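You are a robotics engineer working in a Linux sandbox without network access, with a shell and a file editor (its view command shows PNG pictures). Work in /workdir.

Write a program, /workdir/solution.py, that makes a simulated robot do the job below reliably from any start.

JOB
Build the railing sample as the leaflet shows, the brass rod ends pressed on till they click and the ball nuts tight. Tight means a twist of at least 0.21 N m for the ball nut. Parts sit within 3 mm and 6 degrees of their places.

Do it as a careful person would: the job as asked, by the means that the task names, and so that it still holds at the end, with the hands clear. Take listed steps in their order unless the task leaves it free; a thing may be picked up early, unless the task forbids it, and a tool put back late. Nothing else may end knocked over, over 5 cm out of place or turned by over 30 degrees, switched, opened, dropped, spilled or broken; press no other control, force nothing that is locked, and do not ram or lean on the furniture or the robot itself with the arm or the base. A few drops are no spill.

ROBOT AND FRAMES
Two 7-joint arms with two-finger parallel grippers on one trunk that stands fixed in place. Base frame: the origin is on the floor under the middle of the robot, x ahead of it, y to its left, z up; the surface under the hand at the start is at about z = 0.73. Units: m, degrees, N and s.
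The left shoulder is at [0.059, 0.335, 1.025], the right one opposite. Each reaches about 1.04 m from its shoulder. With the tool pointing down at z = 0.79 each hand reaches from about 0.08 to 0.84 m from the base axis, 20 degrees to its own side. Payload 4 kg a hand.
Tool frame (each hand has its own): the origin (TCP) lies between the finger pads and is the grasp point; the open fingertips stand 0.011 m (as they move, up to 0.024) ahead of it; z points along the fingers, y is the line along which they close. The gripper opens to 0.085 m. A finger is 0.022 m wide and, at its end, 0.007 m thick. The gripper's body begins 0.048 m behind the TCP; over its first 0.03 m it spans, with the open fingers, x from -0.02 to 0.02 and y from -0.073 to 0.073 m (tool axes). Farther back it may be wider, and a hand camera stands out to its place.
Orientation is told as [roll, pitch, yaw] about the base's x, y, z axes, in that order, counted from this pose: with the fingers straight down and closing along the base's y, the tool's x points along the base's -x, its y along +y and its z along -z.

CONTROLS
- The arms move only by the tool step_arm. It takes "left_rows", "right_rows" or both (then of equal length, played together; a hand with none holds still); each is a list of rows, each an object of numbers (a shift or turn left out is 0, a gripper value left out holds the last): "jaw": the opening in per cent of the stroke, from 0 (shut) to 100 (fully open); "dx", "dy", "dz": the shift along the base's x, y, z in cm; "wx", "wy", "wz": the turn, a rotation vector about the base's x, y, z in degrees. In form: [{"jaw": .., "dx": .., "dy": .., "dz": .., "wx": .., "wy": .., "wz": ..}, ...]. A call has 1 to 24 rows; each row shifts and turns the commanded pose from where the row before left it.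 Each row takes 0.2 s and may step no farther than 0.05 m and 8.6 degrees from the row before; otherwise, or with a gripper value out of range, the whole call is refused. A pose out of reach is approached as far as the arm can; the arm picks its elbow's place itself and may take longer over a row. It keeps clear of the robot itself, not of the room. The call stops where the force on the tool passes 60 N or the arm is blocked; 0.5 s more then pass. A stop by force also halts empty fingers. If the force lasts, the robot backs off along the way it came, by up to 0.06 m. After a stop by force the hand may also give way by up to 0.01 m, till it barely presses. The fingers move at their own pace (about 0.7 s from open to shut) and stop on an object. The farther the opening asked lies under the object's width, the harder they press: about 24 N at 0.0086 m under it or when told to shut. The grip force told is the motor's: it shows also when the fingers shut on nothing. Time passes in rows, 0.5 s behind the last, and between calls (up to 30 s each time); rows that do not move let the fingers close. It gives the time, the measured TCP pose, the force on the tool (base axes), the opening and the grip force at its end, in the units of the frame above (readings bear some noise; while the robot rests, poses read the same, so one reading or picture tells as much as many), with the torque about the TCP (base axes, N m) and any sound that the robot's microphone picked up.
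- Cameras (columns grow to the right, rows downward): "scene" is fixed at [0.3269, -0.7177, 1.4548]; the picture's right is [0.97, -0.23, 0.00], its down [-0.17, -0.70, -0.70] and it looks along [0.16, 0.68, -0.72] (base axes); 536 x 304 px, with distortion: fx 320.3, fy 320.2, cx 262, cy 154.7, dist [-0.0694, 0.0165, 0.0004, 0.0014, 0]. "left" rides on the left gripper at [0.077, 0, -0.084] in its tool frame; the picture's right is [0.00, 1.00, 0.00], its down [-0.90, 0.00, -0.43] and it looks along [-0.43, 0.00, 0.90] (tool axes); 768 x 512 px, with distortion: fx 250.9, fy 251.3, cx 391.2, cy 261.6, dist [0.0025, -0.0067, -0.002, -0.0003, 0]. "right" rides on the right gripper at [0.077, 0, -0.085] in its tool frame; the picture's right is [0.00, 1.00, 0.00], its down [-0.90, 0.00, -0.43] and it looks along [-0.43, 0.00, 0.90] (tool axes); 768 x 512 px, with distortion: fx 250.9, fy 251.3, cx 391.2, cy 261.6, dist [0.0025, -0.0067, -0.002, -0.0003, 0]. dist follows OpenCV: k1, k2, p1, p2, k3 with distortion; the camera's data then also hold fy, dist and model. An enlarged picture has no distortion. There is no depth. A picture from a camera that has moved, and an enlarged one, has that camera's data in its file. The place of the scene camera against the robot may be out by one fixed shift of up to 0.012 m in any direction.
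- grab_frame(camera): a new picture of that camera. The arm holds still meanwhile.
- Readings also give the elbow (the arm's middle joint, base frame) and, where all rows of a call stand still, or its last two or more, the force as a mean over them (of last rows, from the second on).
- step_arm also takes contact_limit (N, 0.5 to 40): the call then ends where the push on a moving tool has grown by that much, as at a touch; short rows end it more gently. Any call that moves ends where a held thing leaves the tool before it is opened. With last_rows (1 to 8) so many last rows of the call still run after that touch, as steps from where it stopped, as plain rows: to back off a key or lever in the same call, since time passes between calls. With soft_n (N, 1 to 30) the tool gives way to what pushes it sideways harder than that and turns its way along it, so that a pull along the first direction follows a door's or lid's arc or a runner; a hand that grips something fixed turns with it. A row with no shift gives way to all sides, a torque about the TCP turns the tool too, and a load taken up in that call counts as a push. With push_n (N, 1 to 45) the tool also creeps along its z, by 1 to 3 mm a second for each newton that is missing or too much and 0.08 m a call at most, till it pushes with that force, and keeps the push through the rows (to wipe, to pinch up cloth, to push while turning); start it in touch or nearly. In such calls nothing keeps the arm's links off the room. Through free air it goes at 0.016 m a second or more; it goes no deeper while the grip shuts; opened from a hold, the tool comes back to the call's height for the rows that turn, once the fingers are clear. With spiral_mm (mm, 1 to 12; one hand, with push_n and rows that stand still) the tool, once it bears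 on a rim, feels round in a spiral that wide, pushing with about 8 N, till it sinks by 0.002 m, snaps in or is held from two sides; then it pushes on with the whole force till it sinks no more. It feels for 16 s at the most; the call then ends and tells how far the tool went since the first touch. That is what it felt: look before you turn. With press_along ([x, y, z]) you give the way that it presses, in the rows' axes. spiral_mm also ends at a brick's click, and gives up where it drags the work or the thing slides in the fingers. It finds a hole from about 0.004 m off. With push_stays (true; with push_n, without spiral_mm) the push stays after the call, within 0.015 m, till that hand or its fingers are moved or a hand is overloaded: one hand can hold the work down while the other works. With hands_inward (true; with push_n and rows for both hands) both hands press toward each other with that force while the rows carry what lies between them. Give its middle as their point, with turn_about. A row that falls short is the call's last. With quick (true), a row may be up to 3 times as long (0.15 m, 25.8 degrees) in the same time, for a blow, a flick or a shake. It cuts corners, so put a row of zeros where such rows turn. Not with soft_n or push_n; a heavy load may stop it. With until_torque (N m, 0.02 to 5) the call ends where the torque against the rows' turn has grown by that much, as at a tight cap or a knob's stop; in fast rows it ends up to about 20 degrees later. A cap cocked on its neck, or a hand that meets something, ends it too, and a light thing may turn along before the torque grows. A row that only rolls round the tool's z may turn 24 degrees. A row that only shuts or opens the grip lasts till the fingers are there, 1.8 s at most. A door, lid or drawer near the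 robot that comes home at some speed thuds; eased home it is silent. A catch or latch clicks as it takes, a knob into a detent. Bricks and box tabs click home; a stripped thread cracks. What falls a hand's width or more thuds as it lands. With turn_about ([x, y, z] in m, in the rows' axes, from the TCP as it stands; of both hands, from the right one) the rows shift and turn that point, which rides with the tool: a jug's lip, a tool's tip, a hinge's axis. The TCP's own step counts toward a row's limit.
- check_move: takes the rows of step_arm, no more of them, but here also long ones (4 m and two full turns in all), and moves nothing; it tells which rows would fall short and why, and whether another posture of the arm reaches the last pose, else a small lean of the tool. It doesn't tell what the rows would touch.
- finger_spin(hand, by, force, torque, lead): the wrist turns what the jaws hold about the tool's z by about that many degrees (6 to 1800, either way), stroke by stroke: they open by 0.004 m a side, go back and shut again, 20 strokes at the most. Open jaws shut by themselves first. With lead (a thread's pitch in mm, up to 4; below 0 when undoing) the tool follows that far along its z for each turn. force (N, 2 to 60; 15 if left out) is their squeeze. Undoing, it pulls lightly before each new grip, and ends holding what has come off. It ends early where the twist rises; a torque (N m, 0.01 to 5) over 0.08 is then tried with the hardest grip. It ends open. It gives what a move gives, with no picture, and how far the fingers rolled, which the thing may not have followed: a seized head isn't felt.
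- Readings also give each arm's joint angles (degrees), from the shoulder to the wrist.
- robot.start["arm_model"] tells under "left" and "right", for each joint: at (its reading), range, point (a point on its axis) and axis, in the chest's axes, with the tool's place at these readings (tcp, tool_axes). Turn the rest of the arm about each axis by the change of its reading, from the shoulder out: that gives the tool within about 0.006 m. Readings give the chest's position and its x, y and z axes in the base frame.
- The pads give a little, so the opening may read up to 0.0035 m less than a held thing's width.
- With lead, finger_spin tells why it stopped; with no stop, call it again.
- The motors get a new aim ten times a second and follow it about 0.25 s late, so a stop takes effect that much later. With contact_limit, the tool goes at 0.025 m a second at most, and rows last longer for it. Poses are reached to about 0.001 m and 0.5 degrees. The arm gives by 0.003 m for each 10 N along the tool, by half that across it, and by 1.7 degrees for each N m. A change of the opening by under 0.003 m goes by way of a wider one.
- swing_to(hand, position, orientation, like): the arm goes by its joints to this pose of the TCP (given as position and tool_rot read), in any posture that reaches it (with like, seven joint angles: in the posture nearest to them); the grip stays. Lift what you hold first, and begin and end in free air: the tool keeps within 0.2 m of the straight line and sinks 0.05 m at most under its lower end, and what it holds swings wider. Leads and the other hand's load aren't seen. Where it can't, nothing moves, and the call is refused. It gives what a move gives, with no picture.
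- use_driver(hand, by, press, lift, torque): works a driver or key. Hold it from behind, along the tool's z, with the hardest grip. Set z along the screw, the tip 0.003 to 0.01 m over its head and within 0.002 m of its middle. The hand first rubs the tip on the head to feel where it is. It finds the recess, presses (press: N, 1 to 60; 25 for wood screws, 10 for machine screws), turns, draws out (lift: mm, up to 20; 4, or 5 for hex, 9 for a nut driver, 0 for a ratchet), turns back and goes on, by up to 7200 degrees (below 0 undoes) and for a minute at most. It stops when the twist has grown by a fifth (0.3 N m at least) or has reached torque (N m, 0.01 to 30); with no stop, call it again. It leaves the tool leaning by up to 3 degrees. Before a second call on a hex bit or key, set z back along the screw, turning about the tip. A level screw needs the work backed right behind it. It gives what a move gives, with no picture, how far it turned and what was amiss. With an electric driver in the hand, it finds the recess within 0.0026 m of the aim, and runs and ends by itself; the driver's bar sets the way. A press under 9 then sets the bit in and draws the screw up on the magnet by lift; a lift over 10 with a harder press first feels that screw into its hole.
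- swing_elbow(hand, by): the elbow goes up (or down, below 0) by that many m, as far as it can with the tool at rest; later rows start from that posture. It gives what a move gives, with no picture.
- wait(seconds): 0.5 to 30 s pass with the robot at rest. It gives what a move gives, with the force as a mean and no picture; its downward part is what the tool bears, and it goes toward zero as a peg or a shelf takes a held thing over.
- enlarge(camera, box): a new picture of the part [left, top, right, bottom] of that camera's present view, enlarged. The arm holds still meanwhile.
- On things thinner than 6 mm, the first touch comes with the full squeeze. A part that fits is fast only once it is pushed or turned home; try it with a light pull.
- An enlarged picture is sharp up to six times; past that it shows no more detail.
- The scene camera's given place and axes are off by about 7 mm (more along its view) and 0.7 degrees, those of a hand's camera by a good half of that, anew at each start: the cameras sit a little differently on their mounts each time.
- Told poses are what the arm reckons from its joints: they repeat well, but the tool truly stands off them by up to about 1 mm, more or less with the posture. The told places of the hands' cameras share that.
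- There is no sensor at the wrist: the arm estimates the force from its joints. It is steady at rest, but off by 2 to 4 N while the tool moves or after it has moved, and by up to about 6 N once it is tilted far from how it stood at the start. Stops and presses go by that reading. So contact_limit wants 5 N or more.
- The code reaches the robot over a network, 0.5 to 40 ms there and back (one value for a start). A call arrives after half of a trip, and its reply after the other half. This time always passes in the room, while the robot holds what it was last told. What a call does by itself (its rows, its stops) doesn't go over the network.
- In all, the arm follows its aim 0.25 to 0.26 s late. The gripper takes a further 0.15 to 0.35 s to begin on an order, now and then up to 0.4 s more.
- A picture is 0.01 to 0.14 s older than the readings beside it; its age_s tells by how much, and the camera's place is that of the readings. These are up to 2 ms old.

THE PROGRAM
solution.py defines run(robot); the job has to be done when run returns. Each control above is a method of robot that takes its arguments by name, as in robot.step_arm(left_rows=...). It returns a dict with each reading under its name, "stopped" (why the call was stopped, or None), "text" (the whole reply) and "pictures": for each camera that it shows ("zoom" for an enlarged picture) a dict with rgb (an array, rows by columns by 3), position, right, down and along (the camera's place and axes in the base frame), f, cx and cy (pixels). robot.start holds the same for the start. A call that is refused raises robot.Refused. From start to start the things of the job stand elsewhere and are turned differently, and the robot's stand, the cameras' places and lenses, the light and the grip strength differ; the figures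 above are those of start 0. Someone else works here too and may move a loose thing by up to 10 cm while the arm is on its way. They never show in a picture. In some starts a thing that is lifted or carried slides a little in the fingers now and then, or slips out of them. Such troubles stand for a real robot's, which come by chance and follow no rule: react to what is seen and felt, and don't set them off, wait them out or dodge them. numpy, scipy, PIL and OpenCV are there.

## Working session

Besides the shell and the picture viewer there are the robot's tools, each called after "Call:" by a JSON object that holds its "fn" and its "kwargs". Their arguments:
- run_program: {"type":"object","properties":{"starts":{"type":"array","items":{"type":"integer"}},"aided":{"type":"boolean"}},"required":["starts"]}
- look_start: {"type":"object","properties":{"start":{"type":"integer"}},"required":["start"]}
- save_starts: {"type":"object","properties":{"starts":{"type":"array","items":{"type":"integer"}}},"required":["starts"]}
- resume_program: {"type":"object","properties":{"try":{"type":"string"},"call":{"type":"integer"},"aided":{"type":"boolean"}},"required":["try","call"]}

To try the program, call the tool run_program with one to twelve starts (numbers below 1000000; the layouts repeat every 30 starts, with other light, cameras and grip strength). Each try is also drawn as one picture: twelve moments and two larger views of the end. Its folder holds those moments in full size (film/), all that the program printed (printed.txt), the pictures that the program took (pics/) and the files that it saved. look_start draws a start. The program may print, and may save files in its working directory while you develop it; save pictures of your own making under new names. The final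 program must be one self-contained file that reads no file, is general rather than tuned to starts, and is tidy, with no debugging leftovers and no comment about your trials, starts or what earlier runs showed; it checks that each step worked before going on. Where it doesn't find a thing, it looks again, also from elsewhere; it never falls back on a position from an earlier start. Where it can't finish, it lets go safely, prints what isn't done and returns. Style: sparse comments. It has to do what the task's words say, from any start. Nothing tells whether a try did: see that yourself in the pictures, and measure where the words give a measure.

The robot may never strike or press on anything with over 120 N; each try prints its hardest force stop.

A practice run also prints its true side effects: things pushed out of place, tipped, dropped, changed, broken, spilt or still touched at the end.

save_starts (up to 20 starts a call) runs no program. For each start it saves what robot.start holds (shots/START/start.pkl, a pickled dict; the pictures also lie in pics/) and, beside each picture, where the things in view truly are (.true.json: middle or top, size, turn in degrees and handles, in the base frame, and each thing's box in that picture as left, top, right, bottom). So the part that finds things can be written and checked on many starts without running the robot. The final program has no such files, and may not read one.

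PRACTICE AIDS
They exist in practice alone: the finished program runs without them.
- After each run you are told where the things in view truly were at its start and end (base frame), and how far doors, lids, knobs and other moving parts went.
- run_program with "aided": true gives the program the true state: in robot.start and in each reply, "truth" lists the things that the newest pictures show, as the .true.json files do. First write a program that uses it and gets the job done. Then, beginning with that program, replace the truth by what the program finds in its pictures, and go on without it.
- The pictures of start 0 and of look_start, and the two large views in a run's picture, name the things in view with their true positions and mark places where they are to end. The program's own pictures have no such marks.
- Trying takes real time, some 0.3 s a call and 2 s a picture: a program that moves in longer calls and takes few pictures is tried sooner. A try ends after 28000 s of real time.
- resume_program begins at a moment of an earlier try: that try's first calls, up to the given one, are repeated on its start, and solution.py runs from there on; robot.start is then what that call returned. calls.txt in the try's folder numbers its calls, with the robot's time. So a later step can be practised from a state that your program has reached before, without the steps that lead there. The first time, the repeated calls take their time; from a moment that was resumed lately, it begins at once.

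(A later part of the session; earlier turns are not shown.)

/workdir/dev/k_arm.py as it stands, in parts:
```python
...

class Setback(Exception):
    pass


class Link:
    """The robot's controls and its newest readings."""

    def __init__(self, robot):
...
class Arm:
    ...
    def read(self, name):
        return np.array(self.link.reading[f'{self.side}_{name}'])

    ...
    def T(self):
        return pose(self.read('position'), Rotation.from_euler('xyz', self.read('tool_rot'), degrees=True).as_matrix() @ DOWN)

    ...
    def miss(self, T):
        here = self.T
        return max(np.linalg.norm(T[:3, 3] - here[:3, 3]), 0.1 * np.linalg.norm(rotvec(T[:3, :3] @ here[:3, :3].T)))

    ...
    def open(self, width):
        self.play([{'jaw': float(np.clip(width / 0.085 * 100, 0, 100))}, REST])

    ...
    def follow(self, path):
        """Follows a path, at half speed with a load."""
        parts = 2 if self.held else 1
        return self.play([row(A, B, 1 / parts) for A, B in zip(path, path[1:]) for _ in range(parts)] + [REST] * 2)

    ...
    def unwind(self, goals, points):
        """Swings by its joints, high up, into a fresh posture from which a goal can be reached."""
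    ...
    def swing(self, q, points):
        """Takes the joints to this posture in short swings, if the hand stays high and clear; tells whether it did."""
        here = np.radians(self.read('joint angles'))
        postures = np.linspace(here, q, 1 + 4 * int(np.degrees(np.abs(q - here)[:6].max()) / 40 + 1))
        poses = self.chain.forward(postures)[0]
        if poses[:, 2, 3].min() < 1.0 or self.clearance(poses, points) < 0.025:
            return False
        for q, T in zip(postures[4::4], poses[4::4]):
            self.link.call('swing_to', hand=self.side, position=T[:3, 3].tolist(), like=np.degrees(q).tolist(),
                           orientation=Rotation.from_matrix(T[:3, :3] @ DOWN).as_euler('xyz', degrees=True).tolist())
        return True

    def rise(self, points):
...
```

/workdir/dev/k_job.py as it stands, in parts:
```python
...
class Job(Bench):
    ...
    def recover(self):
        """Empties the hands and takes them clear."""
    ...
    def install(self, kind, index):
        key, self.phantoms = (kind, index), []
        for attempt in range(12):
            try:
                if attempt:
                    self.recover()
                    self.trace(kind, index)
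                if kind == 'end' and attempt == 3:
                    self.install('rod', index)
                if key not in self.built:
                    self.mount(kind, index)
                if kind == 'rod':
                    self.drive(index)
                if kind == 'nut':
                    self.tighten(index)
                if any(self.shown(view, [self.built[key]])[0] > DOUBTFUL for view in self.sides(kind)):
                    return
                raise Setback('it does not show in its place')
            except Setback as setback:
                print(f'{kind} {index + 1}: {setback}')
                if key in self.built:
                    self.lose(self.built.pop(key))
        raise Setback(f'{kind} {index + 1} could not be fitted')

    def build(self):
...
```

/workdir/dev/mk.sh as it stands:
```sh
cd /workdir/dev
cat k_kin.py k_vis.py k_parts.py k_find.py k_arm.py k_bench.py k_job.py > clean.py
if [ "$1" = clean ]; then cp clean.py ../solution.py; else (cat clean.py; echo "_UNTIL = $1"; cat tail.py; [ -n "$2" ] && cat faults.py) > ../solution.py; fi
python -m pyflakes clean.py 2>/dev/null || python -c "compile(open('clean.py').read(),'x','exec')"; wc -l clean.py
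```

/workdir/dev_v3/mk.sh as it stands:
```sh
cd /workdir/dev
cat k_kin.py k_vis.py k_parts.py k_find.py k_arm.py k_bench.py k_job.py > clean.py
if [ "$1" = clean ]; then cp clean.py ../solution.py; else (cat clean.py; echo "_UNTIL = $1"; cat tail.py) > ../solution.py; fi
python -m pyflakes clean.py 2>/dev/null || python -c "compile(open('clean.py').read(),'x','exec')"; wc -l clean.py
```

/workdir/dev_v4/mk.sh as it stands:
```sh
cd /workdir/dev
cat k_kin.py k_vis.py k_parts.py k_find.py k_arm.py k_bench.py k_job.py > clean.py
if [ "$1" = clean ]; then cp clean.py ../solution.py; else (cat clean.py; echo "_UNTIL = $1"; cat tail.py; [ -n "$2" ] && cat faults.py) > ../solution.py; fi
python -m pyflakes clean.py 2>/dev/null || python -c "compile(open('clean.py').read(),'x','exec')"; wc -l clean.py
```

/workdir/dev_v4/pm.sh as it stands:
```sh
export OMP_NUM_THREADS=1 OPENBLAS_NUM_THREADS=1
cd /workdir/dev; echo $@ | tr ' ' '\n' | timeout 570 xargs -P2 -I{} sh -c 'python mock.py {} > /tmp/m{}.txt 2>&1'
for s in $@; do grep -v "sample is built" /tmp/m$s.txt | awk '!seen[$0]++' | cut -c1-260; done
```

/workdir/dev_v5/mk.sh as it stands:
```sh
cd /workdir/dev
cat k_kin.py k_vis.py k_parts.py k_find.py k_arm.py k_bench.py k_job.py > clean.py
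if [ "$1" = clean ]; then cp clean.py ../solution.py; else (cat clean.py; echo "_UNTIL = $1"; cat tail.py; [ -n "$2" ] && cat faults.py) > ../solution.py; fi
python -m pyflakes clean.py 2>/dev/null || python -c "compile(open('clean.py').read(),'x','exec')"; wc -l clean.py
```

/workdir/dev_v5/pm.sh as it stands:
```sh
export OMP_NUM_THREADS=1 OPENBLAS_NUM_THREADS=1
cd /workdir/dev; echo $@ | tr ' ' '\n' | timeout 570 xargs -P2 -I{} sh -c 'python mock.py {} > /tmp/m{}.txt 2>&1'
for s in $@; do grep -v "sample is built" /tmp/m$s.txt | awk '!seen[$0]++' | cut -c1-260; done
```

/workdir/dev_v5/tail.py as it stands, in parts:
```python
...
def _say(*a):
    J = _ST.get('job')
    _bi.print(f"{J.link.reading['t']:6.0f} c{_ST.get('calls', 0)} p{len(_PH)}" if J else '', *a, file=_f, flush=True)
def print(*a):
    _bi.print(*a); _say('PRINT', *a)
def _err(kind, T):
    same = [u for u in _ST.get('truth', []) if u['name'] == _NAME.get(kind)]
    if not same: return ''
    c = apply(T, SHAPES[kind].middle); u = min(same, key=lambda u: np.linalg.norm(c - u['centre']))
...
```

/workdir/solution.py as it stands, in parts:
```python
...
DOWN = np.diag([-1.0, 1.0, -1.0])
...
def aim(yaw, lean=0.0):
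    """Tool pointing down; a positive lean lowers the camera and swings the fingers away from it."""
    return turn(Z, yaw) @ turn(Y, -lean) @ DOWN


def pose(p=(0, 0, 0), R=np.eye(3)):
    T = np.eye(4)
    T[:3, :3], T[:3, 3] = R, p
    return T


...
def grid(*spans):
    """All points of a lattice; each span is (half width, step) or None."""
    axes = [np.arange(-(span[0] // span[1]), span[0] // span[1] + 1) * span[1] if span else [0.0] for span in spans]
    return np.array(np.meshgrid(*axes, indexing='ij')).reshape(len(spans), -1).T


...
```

```bash
cd /workdir/dev; cat k_vis.py; cat /tmp/bash_jobs.1000/8708f801ea13/stdout | tail -12 | cut -c1-250
```

```text
def ring(radius, z, n=48):
    a = np.linspace(0, 2 * np.pi, n, endpoint=False)
    return np.c_[radius * np.cos(a), radius * np.sin(a), np.full(n, z)]


def rect(hx, hy, z, x=0.0, y=0.0):
    return np.array([[x + hx, y + hy, z], [x - hx, y + hy, z], [x - hx, y - hy, z], [x + hx, y - hy, z]], float)


def loop(points):
    return np.stack([points, np.roll(points, -1, axis=0)], axis=1)


def lathe(*profile):
    return np.vstack([ring(r, z) for r, z in profile])


def prism(*levels):
    """Edges of a stack of like polygons."""
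    return np.vstack([loop(p) for p in levels] + [np.stack(pair, axis=1) for pair in zip(levels, levels[1:])])


def hidden(planes, eye, points):
    """Which points the convex body hides from the eye."""
    a = planes[:, :3] @ eye + planes[:, 3]
    b = points @ planes[:, :3].T + planes[:, 3]
    t = a / np.where(a == b, 1e-12, a - b)
    enter = np.where((a > 0) & (b <= 0), t, 0).max(axis=1)
    leave = np.where((a <= 0) & (b > 0), t, 1).min(axis=1)
    return ~((a > 0) & (b > 0)).any(axis=1) & (0 < enter) & (enter < leave)


class Shape:
    """A part in mm: convex bodies seen by their outline, convex blocks seen by their edges, and marks."""

    def __init__(self, bodies=(), blocks=(), marks=()):
        self.bodies = [np.asarray(b) * MM for b in bodies]
        self.marks = np.vstack([np.empty((0, 2, 3)), *blocks, *marks]) * MM
        solids = self.bodies + [b.reshape(-1, 3) * MM for b in blocks]
        hulls = [ConvexHull(solid[::3] if len(solid) > 90 else solid) for solid in solids]
        self.planes = [np.unique(hull.equations.round(7), axis=0) + [0, 0, 0, 0.15 * MM] for hull in hulls]
        self.solids, self.vertices = solids, np.vstack(solids)
        self.low, self.high = self.vertices.min(axis=0), self.vertices.max(axis=0)
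        self.middle, self.radius = (self.low + self.high) / 2, np.linalg.norm(self.high - self.low) / 2
        self.corners = np.array(np.meshgrid(*zip(self.low, self.high))).reshape(3, -1).T

    @cached_property
    def cloud(self):
        """Points on the surface, some 5 mm apart."""
        points = []
        for solid, planes in zip(self.solids, self.planes):
            spans = zip(solid.min(axis=0), solid.max(axis=0))
            grid = np.array(np.meshgrid(*[np.linspace(a, b, min(3 + 2 * int((b - a) / 0.011), 45)) for a, b in spans])).reshape(3, -1).T
            depth = (grid @ planes[:, :3].T + planes[:, 3]).max(axis=1)
            points.append(grid[(depth < 1.5 * MM) & (depth > -3 * MM)])
        return np.vstack(points)

    def clearance(self, poses, points, enough=0.03):
        """How near the points come to the shape in any of these poses."""
        least = enough
        for T in poses:
            near = points[(np.abs(points - apply(T, self.middle)) < np.abs(T[:3, :3]) @ (self.high - self.middle) + least).all(axis=1)]
            local = (near - T[:3, 3]) @ T[:3, :3]
            for solid, planes in zip(self.solids, self.planes):
                close = local[((local > solid.min(axis=0) - enough) & (local < solid.max(axis=0) + enough)).all(axis=1)]
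                least = (close @ planes[:, :3].T + planes[:, 3]).max(axis=1).min(initial=least)
            if least < 0:
                break
        return least

    def hides(self, eye, points):
        return np.any([hidden(planes, eye, points) for planes in self.planes], axis=0)

    def contour(self, eye, count):
        """Points and tangents along what shows from the eye, in the part's frame."""
        segments = [self.marks]
        for body in self.bodies:
            ahead = unit(body.mean(axis=0) - eye)
            side = unit(np.cross(ahead, np.eye(3)[np.argmin(np.abs(ahead))]))
            rays = (body - eye) @ np.array([side, np.cross(ahead, side), ahead]).T
            hull = cv2.convexHull((1000 * rays[:, :2] / rays[:, 2:]).astype(np.float32), returnPoints=False)
            segments.append(loop(body[hull.ravel()]))
        a, b = np.vstack(segments).swapaxes(0, 1)
        lengths = np.linalg.norm(unit(b - eye) - unit(a - eye), axis=1)
        ends = np.cumsum(lengths)
        at = (np.arange(count) + 0.5) / count * ends[-1]
        k = np.searchsorted(ends, at)
        points = b[k] + (a - b)[k] * ((ends[k] - at) / lengths[k])[:, None]
        shown = ~self.hides(eye, points)
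        return points[shown], unit(b - a)[k][shown]

    def halo(self, eye, count, gap):
        """Points and tangents along a line that runs round the silhouette at this gap."""
        points, tangents = self.contour(eye, count)
        across = unit(np.cross(tangents, points - eye))
        points, tangents, across = np.r_[points, points], np.r_[tangents, tangents], np.r_[across, -across]
        outside = ~np.any([self.hides(eye, 3 * (points + d * across) - 2 * eye) for d in (0.5 * MM, 1.5 * gap)], axis=0)
        return (points + gap * across)[outside], tangents[outside]


def sample(image, uv):
    uv = uv.astype(np.float32)
    flat = uv.reshape(len(uv), -1, 2)
    values = cv2.remap(image, flat[..., 0], flat[..., 1], cv2.INTER_LINEAR, borderMode=cv2.BORDER_REPLICATE)
    return values.reshape(uv.shape[:-1] + image.shape[2:])


def blank(mask, points):
    cv2.fillConvexPoly(mask, cv2.convexHull(points.round().astype(np.int32)), 0)


def directions(image, faint):
    """Edge directions with the angle doubled, so that their sign drops out; length 1 for a clear edge."""
    gx, gy = (cv2.Sobel(image, cv2.CV_32F, *d, scale=1 / 8) for d in ((1, 0), (0, 1)))
    xx, yy, xy = (product @ np.ones(3, np.float32) for product in (gx * gx, gy * gy, gx * gy))
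    return np.dstack([xx - yy, 2 * xy]) / (xx + yy + faint ** 2)[..., None]


def pattern(normals):
    """The doubled directions of a contour, weighted so that its rarer directions count as much as the common ones."""
    weights = (normals @ inv(normals.T @ normals + 0.15 * len(normals) * np.eye(2)) * normals).sum(axis=1)
    u, v = normals.T
    return (np.c_[u * u - v * v, 2 * u * v] * (weights / weights.sum())[:, None]).astype(np.float32)


class View:
    """An undistorted picture, its camera pose and the things that may stand in its way."""

    def __init__(self, picture, mount=np.eye(4), hands=()):
        axes = Rotation.from_matrix(np.array([picture['right'], picture['down'], picture['along']]).T).as_matrix()
        self.told = pose(picture['position'], axes)
        self.T = self.told @ mount
        self.f, self.centre = picture['f'], np.array([picture['cx'], picture['cy']])
        self.rgb = np.ascontiguousarray(picture['rgb'])
        self.size = np.array(self.rgb.shape[1::-1])
        self.hands = self.blockers = list(hands)
        self.blurred, self.open = {}, np.pad(np.ones(self.size[::-1] - 6, np.float32), 3)

    def among(self, things):
        self.blockers = self.hands + [(thing.shape, thing.T) for thing in things]
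        return self

    def ignoring(self, things=(), bodies=()):
        """A copy with no edges along the contours of these things, nor anywhere on these bodies."""
        view, lines = copy(self), np.zeros(self.open.shape, np.uint8)
        for thing in things:
            u, v = self.project(apply(thing.T, self.outline(thing.shape, thing.T, 1500)[0])).round().astype(int).T
            lines[v, u] = 1
        view.open = self.open * (1 - cv2.dilate(lines, np.ones((7, 7))))
        for shape, T in bodies:
            for local in (apply(inv(self.T) @ T, solid) for solid in shape.solids):
                if (local[:, 2] > 0.01).all():
                    blank(view.open, self.pixels(local))
        view.edges, view.blurred = self.edges * view.open[..., None], {}
        return view

    @cached_property
    def tone(self):
        return cv2.GaussianBlur(np.sqrt(self.rgb.astype(np.float32) + 8), (0, 0), 1.0)

    @cached_property
    def edges(self):
        return directions(self.tone, 4 * self.grain)

    @cached_property
    def grain(self):
        slopes = np.dstack([cv2.Sobel(self.tone, cv2.CV_32F, *d, scale=1 / 8)[::3, ::3] for d in ((1, 0), (0, 1))])
        return float(np.percentile(np.linalg.norm(slopes, axis=2), 40)) + 0.005

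    @property
    def eye(self):
        return self.T[:3, 3]

    def pixels(self, local):
        return self.centre + self.f * local[..., :2] / np.maximum(local[..., 2:], 1e-3)

    def project(self, points):
        return self.pixels(apply(inv(self.T), points))

    def on_level(self, uv, z):
        rays = np.c_[(np.reshape(uv, (-1, 2)) - self.centre) / self.f, np.ones(np.size(uv) // 2)] @ self.T[:3, :3].T
        return self.eye + rays * ((z - self.eye[2]) / np.minimum(rays[:, 2], -1e-3))[:, None]

    def shows(self, points):
        shown = (np.abs(self.project(points) - (self.size - 1) / 2) < self.size / 2 - 3.5).all(axis=1)
        rays = unit(points - self.eye)
        for shape, T in self.blockers:
            middle = apply(T, shape.middle) - self.eye
            near = shown & ((rays @ middle) ** 2 > middle @ middle - shape.radius ** 2)
            if near.any():
                shown[near] = ~shape.hides(apply(inv(T), self.eye), apply(inv(T), points[near]))
        return shown

    def outline(self, shape, T, count, gap=0.0):
        """The shown points of a part's contour, their normals in the picture, and the share that shows."""
        eye = apply(inv(T), self.eye)
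        points, tangents = shape.halo(eye, count, gap) if gap else shape.contour(eye, count)
        shown = self.shows(apply(T, points))
        points, tangents = points[shown], tangents[shown]
        along = unit(self.project(apply(T, points + tangents * 0.1 * MM)) - self.project(apply(T, points)))
        return points, along[:, ::-1] * [1, -1], shown.mean() if len(shown) else 0.0

    def scale(self, point):
        return self.f / max(apply(inv(self.T), point)[2], 0.02)

    def match(self, shape, T, reach, count=400):
        """For points of the contour, the nearest clear edge across it."""
        points, normals, _ = self.outline(shape, T, count)
        if not len(points):
            return points, normals, np.empty(0), np.empty(0)
        uv = self.project(apply(T, points))
        wide = max(reach * self.scale(apply(T, shape.middle)), 2.0)
        steps = np.arange(-np.ceil(wide) - 2, np.ceil(wide) + 3)
        line = uv[:, None] + steps[:, None] * normals[:, None]
        along = (normals[:, ::-1] * [-1, 1])[:, None]
        profile = sum(sample(self.tone, line + k * along) for k in (-2, 0, 2)) / 3
        slope = np.linalg.norm(profile[:, 2:] - profile[:, :-2], axis=2) / 2
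        before, here, after = slope[:, :-2], slope[:, 1:-1], slope[:, 2:]
        clear = here ** 2 / (here ** 2 + (4 * self.grain) ** 2)
        merit = clear * here ** 0.2 * np.exp(-(steps[2:-2] / wide) ** 2) * ((here >= before) & (here > after))
        k = (np.arange(len(uv)), merit.argmax(axis=1))
        offset = steps[2:-2][k[1]] + np.clip(0.5 * (after[k] - before[k]) / np.maximum(2 * here[k] - before[k] - after[k], 1e-6), -1, 1)
        return points, normals, (uv * normals).sum(axis=1) + offset, clear[k] * (merit[k] > 0)

    def clutter(self, shape, T):
        """How much of the ground just outside the silhouette has strong edges along it."""
        points, normals, _ = self.outline(shape, T, 120, 4 / self.scale(apply(T, shape.middle)))
        if len(points) < 8:
            return 0.0
        edges = sample(self.edges, self.project(apply(T, points)))
        return float((edges * np.linalg.norm(edges, axis=1, keepdims=True) ** 4 * pattern(normals)).sum())

    def agreement(self, shape, T, shifts=np.zeros((1, 3)), blur=0.4 * MM, count=240):
        """How well edges in the picture run along the contour, for each shift of the part, and how much of it shows."""
        points, normals, share = self.outline(shape, T, count)
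        if len(points) < 8:
            return np.zeros(len(shifts)), 0.0
        sigma = round(max(blur * self.scale(apply(T, shape.middle)), 0.5) * 2) / 2
        if sigma not in self.blurred:
            self.blurred[sigma] = cv2.GaussianBlur(self.edges, (0, 0), sigma) * np.sqrt(1 + (sigma / 2) ** 2)
        R = self.T[:3, :3]
        local = ((apply(T, points) - self.eye) @ R).astype(np.float32) + (shifts @ R).astype(np.float32)[:, None]
        return np.tensordot(sample(self.blurred[sigma], self.pixels(local)), pattern(normals)), share


def nudge(x):
    return pose(x[:3], Rotation.from_rotvec(x[3:6]).as_matrix())


def adjust(sights, model, sigma, reaches):
    """Robust fit of contours: sights pairs views with shapes, model(x) gives their poses, sigma how free each x is."""
    x = np.zeros(len(sigma))
    for reach in reaches:
        matches = [(view, view.scale(apply(T, shape.middle)) * reach / 4, *view.match(shape, T, reach))
                   for (view, shape), T in zip(sights, model(x * sigma))]
        weight = np.concatenate([match[-1] for match in matches])

        def misfit(x):
            return np.concatenate([((view.project(apply(T, points)) * normals).sum(axis=1) - target) / scale
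                                   for (view, scale, points, normals, target, _), T in zip(matches, model(x * sigma))])

        r = misfit(x)
        J = np.array([(misfit(x + d) - r) / 1e-3 for d in 1e-3 * np.eye(len(x))]).T
        step = np.zeros(len(x))
        for k in range(8):
            w = 0.1 * weight / (1 + (r + J @ step) ** 2 / (9 if k < 2 else 1)) ** (1 if k < 5 else 2)
            step = -np.linalg.solve(J.T @ (w[:, None] * J) + np.eye(len(x)), J.T @ (w * r) + x)
        x = x + step
    near = np.abs(r + J @ step) < 1.5
    return x * sigma, float((weight * near).sum() / max(len(weight), 1))


def fit(views, shape, T, pivot, free, reaches):
    """Fits a part's pose; free tells how far it may shift (mm) along and turn (degrees) about the pivot's axes."""
    rest = inv(pivot) @ T
    sigma = np.r_[np.multiply(free[:3], MM), np.radians(free[3:])]
    x, _ = adjust([(view, shape) for view in views], lambda x: [pivot @ nudge(x) @ rest] * len(views), sigma, np.multiply(reaches, MM))
    return pivot @ nudge(x) @ rest


def support(views, shape, T):
    """How well the pictures bear a pose out, from 0 to 1."""
    scores, shares = np.array([np.r_[view.agreement(shape, T)] for view in views]).T
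    return float(scores @ shares / (shares.sum() + 0.1))


def seek(views, shape, poses, shifts, blur):
    """The best of these poses, with the best of these shifts."""
    scores = np.array([sum(np.multiply(*view.agreement(shape, T, shifts, blur, 120)) for view in views) for T in poses])
    best, shift = np.unravel_index(scores.argmax(), scores.shape)
    return shifted(poses[best], shifts[shift])
619 [0.628 0.11 ] t 1177 calls 554 pics 149 cpu 71 ['cover cost 12', 'restage cover [ 0.05 -0.52 -0.02] t-1.0>0.3', 'rod [-43, -37]', 'rod [-43, -37]', 'rod [-43, -37]', 'end cost 28', 'restage end [ 0.27 -0.38 -0.01] t0.0>0.0', 'neck cost 9', 'resta
   stuck cover [ 0.242 -0.316 -0.017] t-1.0 [('neck', 66)] [4, 4]
cover 2: there is no way to grip the cover
cover 2 could not be fitted
not done: cover 2, rod 1, rod 2, rod 3, end 1, end 2, end 3, neck 1, neck 2, rail 1, washer 1, washer 2, nut 1, nut 2
631 [ 0.628 -0.04 ] t 367 calls 137 pics 70 cpu 400 []
633 [0.628 0.06 ] t 1089 calls 503 pics 130 cpu 52 ['rod [-43, -37]', 'rod [-43, -37]', 'neck cost 9', 'restage nut [-0.18 -0.4   0.01] t1.0>1.0']
   elbow left
641 [ 0.628 -0.04 ] t 1132 calls 518 pics 134 cpu 50 ['cover cost 15', 'restage cover [ 0.25 -0.31 -0.02] t-1.0>0.3']
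   LIMIT left [175. -54. 111.  50.  50.  99. 105.] [175. -53. 113.  50.  48.  98.  90.] ['mount', 'seat', 'wind_back', 'roll']
   elbow left
643 [0.628 0.06 ] t 1150 calls 526 pics 140 cpu 62 ['cover cost 12', 'restage cover [ 0.29 -0.39 -0.02] t-1.0>0.3', 'rod [-43, -37]', 'rod [-43, -37]', 'rod [-43, -37]', 'end cost 65', 'restage end [ 0.25 -0.37 -0.01] t0.0>1.0']
```

```bash
cd /workdir; python - <<'E'
p='dev/k_arm.py'; s=open(p).read()
s=s.replace('''class Setback(Exception):
    pass
''','''class Setback(Exception):
    pass


# A picture or a layout on which the sums break down counts as a setback too.
SETBACKS = (Setback, ArithmeticError, LookupError, ValueError, cv2.error)
''')
open(p,'w').write(s)
p='dev/k_job.py'; s=open(p).read()
s=s.replace("            except Setback as setback:\n                print(f'{kind}","            except SETBACKS as setback:\n                print(f'{kind}")
s=s.replace("""    except Setback as setback:
        print(setback)
        with suppress(Setback):
            job.recover()
    for arm in job.arms:
        with suppress(Setback):""","""    except SETBACKS as setback:
        print(setback)
        with suppress(*SETBACKS):
            job.recover()
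    for arm in job.arms:
        with suppress(*SETBACKS):""")
open(p,'w').write(s)
p='dev/tail.py'; s=open(p).read()
s=s.replace("""    _bi.print(*a); _say('PRINT', *a)
""","""    _bi.print(*a); _say('PRINT', *a)
    import sys
    if sys.exc_info()[0] not in (None, Setback): _say('TRACEBACK', _tb.format_exc())
""")
open(p,'w').write(s)
E
grep -n 'SETBACKS' dev/k_*.py; sh dev/mk.sh clean; cat >> solution.py <<'E'


def run(robot):
    np.set_printoptions(precision=2, suppress=True, linewidth=200)
    link = Link(robot)
    arm = Arm(link, 'left')
    points = grid((0.3, 0.02), (0.4, 0.02), None) + [0.5, 0, 0.9]
    call = link.call
    def logged(control, **k):
        r = call(control, **k)
        if control == 'swing_to': print('   swing', np.array(k['like']).round(), '->', arm.read('joint angles'), arm.T[:3, 3], r['stopped'], r['t'])
        return r
    link.call = logged
    for yaw, p in ((0, (0.48, 0.09, 1.0)), (150, (0.48, 0.3, 1.0)), (-120, (0.6, -0.05, 1.0))):
        try:
            print('from', arm.read('joint angles'), 'goal', yaw, p)
            index, path = arm.unwind([[pose(p, aim(yaw, 20))]], points)
            r = arm.follow(path)
            print('  ok', arm.miss(path[-1]), r['stopped'], arm.read('joint angles'), r['t'])
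        except Setback as e:
            print('  setback', e)
E
```

```text
dev/k_arm.py:60:SETBACKS = (Setback, ArithmeticError, LookupError, ValueError, cv2.error)
dev/k_job.py:583:            except SETBACKS as setback:
dev/k_job.py:608:    except SETBACKS as setback:
dev/k_job.py:610:        with suppress(*SETBACKS):
dev/k_job.py:613:        with suppress(*SETBACKS):
1970 clean.py
```

Call:
{"fn": "resume_program", "kwargs": {"try": "029_start10", "call": 180}}

```text
start 10: the program crashed; ended at 382 s after 0 calls; force stops 0; side effects: rail cover1 is still touched; picture: runs/031_start10/film.png
truly, at the start (base frame, m): square post middle [0.65, 0.125, 0.843], turned 107.0 degrees; square cover middle [0.656, 0.309, 0.749], turned -64.0 degrees; brass neck middle [0.518, -0.308, 0.749], turned 86.0 degrees; stepped washer middle [0.433, -0.19, 0.754], turned -90.0 degrees; square post middle [0.595, -0.391, 0.843], turned 108.0 degrees; square cover middle [0.542, 0.406, 0.749], turned 119.0 degrees; brass neck middle [0.59, 0.011, 0.749], turned -56.0 degrees; stepped washer middle [0.433, -0.26, 0.754], turned -90.0 degrees; handrail middle [0.389, 0.053, 0.752], turned 95.0 degrees; cross rod middle [0.357, 0.298, 0.759], turned 0.0 degrees; cross rod middle [0.417, 0.298, 0.759], turned 0.0 degrees; cross rod middle [0.477, 0.298, 0.759], turned 0.0 degrees; ball nut middle [0.621, -0.116, 0.763], turned 26.0 degrees; ball nut middle [0.697, -0.248, 0.751], turned 125.0 degrees; brass rod end middle [0.556, -0.202, 0.752], turned -85.0 degrees; brass rod end middle [0.553, -0.038, 0.752], turned -158.0 degrees
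truly, at the end (base frame, m): square post middle [0.478, -0.069, 0.855], turned 90.0 degrees; square cover middle [0.478, 0.09, 0.761], turned -180.0 degrees; brass neck middle [0.518, -0.308, 0.749], turned 86.0 degrees; stepped washer middle [0.433, -0.19, 0.754], turned -90.0 degrees; square post middle [0.479, 0.091, 0.855], turned 90.0 degrees; square cover middle [0.391, 0.418, 1.119], turned 62.0 degrees; brass neck middle [0.59, 0.011, 0.749], turned -56.0 degrees; stepped washer middle [0.433, -0.26, 0.754], turned -90.0 degrees; handrail middle [0.389, 0.053, 0.752], turned 95.0 degrees; cross rod middle [0.357, 0.298, 0.759], turned 0.0 degrees; cross rod middle [0.417, 0.298, 0.759], turned 0.0 degrees; cross rod middle [0.477, 0.298, 0.759], turned 0.0 degrees; brass rod end middle [0.553, -0.038, 0.752], turned -158.0 degrees; brass rod end middle [0.292, -0.366, 0.752], turned -118.0 degrees
Traceback (most recent call last):
  File "solution.py", line 1976, in run
    arm = Arm(link, 'left')
  File "solution.py", line 855, in __init__
    self.first = View(link.robot.start['pictures'][side])
                      ~~~~~~~~~~~~~~~~~~~~~~~~~~~~^^^^^^
KeyError: 'left'
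```

```bash
cd /workdir; python - <<'E'
s=open('solution.py').read()
s=s.replace("    link = Link(robot)\n    arm = Arm(link, 'left')","    robot.start['pictures'].update(robot.grab_frame(camera='left')['pictures'])\n    link = Link(robot)\n    arm = Arm(link, 'left')")
open('solution.py','w').write(s)
E
```

```text
(no output)
```

Call:
{"fn": "resume_program", "kwargs": {"try": "029_start10", "call": 180}}

```text
start 10: the program ran to its end; ended at 428 s after 14 calls; force stops 0; side effects: rail cover1 is still touched; picture: runs/032_start10/film.png
truly, at the start (base frame, m): square post middle [0.65, 0.125, 0.843], turned 107.0 degrees; square cover middle [0.656, 0.309, 0.749], turned -64.0 degrees; brass neck middle [0.518, -0.308, 0.749], turned 86.0 degrees; stepped washer middle [0.433, -0.19, 0.754], turned -90.0 degrees; square post middle [0.595, -0.391, 0.843], turned 108.0 degrees; square cover middle [0.542, 0.406, 0.749], turned 119.0 degrees; brass neck middle [0.59, 0.011, 0.749], turned -56.0 degrees; stepped washer middle [0.433, -0.26, 0.754], turned -90.0 degrees; handrail middle [0.389, 0.053, 0.752], turned 95.0 degrees; cross rod middle [0.357, 0.298, 0.759], turned 0.0 degrees; cross rod middle [0.417, 0.298, 0.759], turned 0.0 degrees; cross rod middle [0.477, 0.298, 0.759], turned 0.0 degrees; ball nut middle [0.621, -0.116, 0.763], turned 26.0 degrees; ball nut middle [0.697, -0.248, 0.751], turned 125.0 degrees; brass rod end middle [0.556, -0.202, 0.752], turned -85.0 degrees; brass rod end middle [0.553, -0.038, 0.752], turned -158.0 degrees
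truly, at the end (base frame, m): square post middle [0.478, -0.069, 0.855], turned 90.0 degrees; square cover middle [0.478, 0.09, 0.761], turned -180.0 degrees; brass neck middle [0.518, -0.308, 0.749], turned 86.0 degrees; square post middle [0.479, 0.091, 0.855], turned 90.0 degrees; square cover middle [0.596, -0.055, 0.977], turned 60.0 degrees; brass neck middle [0.59, 0.011, 0.749], turned -56.0 degrees; stepped washer middle [0.433, -0.26, 0.754], turned -90.0 degrees; handrail middle [0.389, 0.053, 0.752], turned 95.0 degrees; cross rod middle [0.357, 0.298, 0.759], turned 0.0 degrees; cross rod middle [0.417, 0.298, 0.759], turned 0.0 degrees; cross rod middle [0.477, 0.298, 0.759], turned 0.0 degrees; ball nut middle [0.621, -0.116, 0.763], turned 26.0 degrees; ball nut middle [0.697, -0.248, 0.751], turned 125.0 degrees; brass rod end middle [0.553, -0.038, 0.752], turned -158.0 degrees; brass rod end middle [0.292, -0.366, 0.752], turned -118.0 degrees; sample base middle [0.479, 0.011, 0.767], turned -90.0 degrees
from [  40.1   46.1  124.7   87.1  138.6 -116.2 -168.1] goal 0 (0.48, 0.09, 1.0)
   swing [ 28.  32.  77.  87. 127. -71. -78.] -> [ 27.7  31.6  76.9  86.8 127.8 -70.8 -78.4] [0.61 0.46 1.08] None 388.1
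   swing [  6.  30.  42.  87. 107. -38. -30.] -> [  6.2  30.2  41.8  86.6 106.9 -37.  -29.9] [0.76 0.5  1.09] None 391.3
  setback swing_to was refused: it found no way there; nothing moved
from [  6.2  30.2  41.8  86.6 106.9 -37.  -29.9] goal 150 (0.48, 0.3, 1.0)
   swing [ 28.  22.  66.  87. 128. -60.   6.] -> [ 27.1  21.7  64.   86.6 129.5 -59.6   5.6] [0.65 0.42 1.13] None 402.4
   swing [  1.  20.  27.  87. 100. -22.  11.] -> [  1.4  20.5  28.2  86.5 100.2 -21.9  10.6] [0.77 0.5  1.23] None 405.2
  setback swing_to was refused: it found no way there; nothing moved
from [  1.4  20.5  28.2  86.5 100.2 -21.9  10.6] goal -120 (0.6, -0.05, 1.0)
   swing [-81.  15. -87.  86.  15.  93. -65.] -> [-80.3  12.8 -83.   85.6  12.5  92.8 -62. ] [0.38 0.4  1.14] None 423.9
  ok 0.0008944271909999167 None [  15.8   60.9  -52.8   29.    25.4   96.2 -101.8] 427.6
```

```bash
cd /workdir; python - <<'E'
old='''            self.link.call('swing_to', hand=self.side, position=T[:3, 3].tolist(), like=np.degrees(q).tolist(),
                           orientation=Rotation.from_matrix(T[:3, :3] @ DOWN).as_euler('xyz', degrees=True).tolist())
        return True
'''
new='''            with suppress(Setback):
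                self.link.call('swing_to', hand=self.side, position=T[:3, 3].tolist(), like=np.degrees(q).tolist(),
                               orientation=Rotation.from_matrix(T[:3, :3] @ DOWN).as_euler('xyz', degrees=True).tolist())
        return self.miss(poses[-1]) < 0.02
'''
for p in ('solution.py','dev/k_arm.py'):
    s=open(p).read(); assert old in s
    open(p,'w').write(s.replace(old,new))
E
```

```text
(no output)
```

Call:
{"fn": "resume_program", "kwargs": {"try": "029_start10", "call": 180}}

```text
start 10: the program ran to its end; ended at 423 s after 25 calls; force stops 0; side effects: rail cover1 is still touched; picture: runs/033_start10/film.png
truly, at the start (base frame, m): square post middle [0.65, 0.125, 0.843], turned 107.0 degrees; square cover middle [0.656, 0.309, 0.749], turned -64.0 degrees; brass neck middle [0.518, -0.308, 0.749], turned 86.0 degrees; stepped washer middle [0.433, -0.19, 0.754], turned -90.0 degrees; square post middle [0.595, -0.391, 0.843], turned 108.0 degrees; square cover middle [0.542, 0.406, 0.749], turned 119.0 degrees; brass neck middle [0.59, 0.011, 0.749], turned -56.0 degrees; stepped washer middle [0.433, -0.26, 0.754], turned -90.0 degrees; handrail middle [0.389, 0.053, 0.752], turned 95.0 degrees; cross rod middle [0.357, 0.298, 0.759], turned 0.0 degrees; cross rod middle [0.417, 0.298, 0.759], turned 0.0 degrees; cross rod middle [0.477, 0.298, 0.759], turned 0.0 degrees; ball nut middle [0.621, -0.116, 0.763], turned 26.0 degrees; ball nut middle [0.697, -0.248, 0.751], turned 125.0 degrees; brass rod end middle [0.556, -0.202, 0.752], turned -85.0 degrees; brass rod end middle [0.553, -0.038, 0.752], turned -158.0 degrees
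truly, at the end (base frame, m): square post middle [0.478, -0.069, 0.855], turned 90.0 degrees; square cover middle [0.478, 0.09, 0.761], turned -180.0 degrees; brass neck middle [0.518, -0.308, 0.749], turned 86.0 degrees; square post middle [0.479, 0.091, 0.855], turned 90.0 degrees; square cover middle [0.596, -0.055, 0.977], turned 60.0 degrees; brass neck middle [0.59, 0.011, 0.749], turned -56.0 degrees; stepped washer middle [0.433, -0.26, 0.754], turned -90.0 degrees; handrail middle [0.389, 0.053, 0.752], turned 95.0 degrees; cross rod middle [0.357, 0.298, 0.759], turned 0.0 degrees; cross rod middle [0.417, 0.298, 0.759], turned 0.0 degrees; cross rod middle [0.477, 0.298, 0.759], turned 0.0 degrees; ball nut middle [0.621, -0.116, 0.763], turned 26.0 degrees; ball nut middle [0.697, -0.248, 0.751], turned 125.0 degrees; brass rod end middle [0.553, -0.038, 0.752], turned -158.0 degrees; brass rod end middle [0.292, -0.366, 0.752], turned -118.0 degrees; sample base middle [0.479, 0.011, 0.767], turned -90.0 degrees
from [  40.1   46.1  124.7   87.1  138.6 -116.2 -168.1] goal 0 (0.48, 0.09, 1.0)
   swing [ 28.  32.  77.  87. 127. -71. -78.] -> [ 28.   31.9  77.5  87.1 127.4 -70.9 -78.2] [0.61 0.46 1.07] None 388.1
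   swing [  6.  30.  42.  87. 107. -38. -30.] -> [  6.5  30.5  42.7  86.5 106.4 -37.8 -29.8] [0.76 0.5  1.09] None 391.3
  setback the left arm finds no way
from [  6.5  30.5  42.7  86.5 106.4 -37.8 -29.8] goal 150 (0.48, 0.3, 1.0)
   swing [-17.   7.  -7.  86.   4.  92.  72.] -> [-16.4   7.1  -6.8  86.2   3.7  91.8  72. ] [0.39 0.41 1.12] None 404.5
   swing [-49.  11. -47.  86.  10.  93.  48.] -> [-46.5  10.9 -44.4  85.9   9.1  92.6  48.7] [0.39 0.4  1.11] None 406.9
   swing [-81.  15. -87.  86.  15.  93.  25.] -> [-80.4  15.9 -87.7  85.5  15.9  93.8  23.7] [0.38 0.4  1.14] None 409.5
  ok 0.00041231056256172067 None [-20.1  42.9 -58.2  75.   33.8 100.7  -6.2] 411.8
from [-20.1  42.9 -58.2  75.   33.8 100.7  -6.2] goal -120 (0.6, -0.05, 1.0)
   swing [-81.  15. -87.  86.  15.  93. -65.] -> [-80.6  12.7 -83.4  85.8  12.6  92.7 -61.8] [0.38 0.4  1.14] None 419.2
  ok 0.0009486832980504269 None [  15.9   61.3  -53.3   28.2   25.5   96.7 -101.6] 423.0
```

```bash
cd /workdir; sh dev/mk.sh None; cp -r dev dev_v6; sh dev/pm.sh 1 2
```

```text
1971 clean.py
1 [0.478 0.01 ] t 1018 calls 492 pics 127 cpu 53 ['rod [-43, -37]', 'rod [-43, -37]', 'rod [-43, -37]', 'restage nut [-0.02 -0.51 -0.01] t0.2>1.0']
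2 [ 0.578 -0.04 ] t 1028 calls 494 pics 128 cpu 56 ['rod [-43, -37]', 'rod [-43, -37]', 'rod [-43, -37]', 'restage nut [ 0.21 -0.34 -0.01] t0.2>1.0']
```

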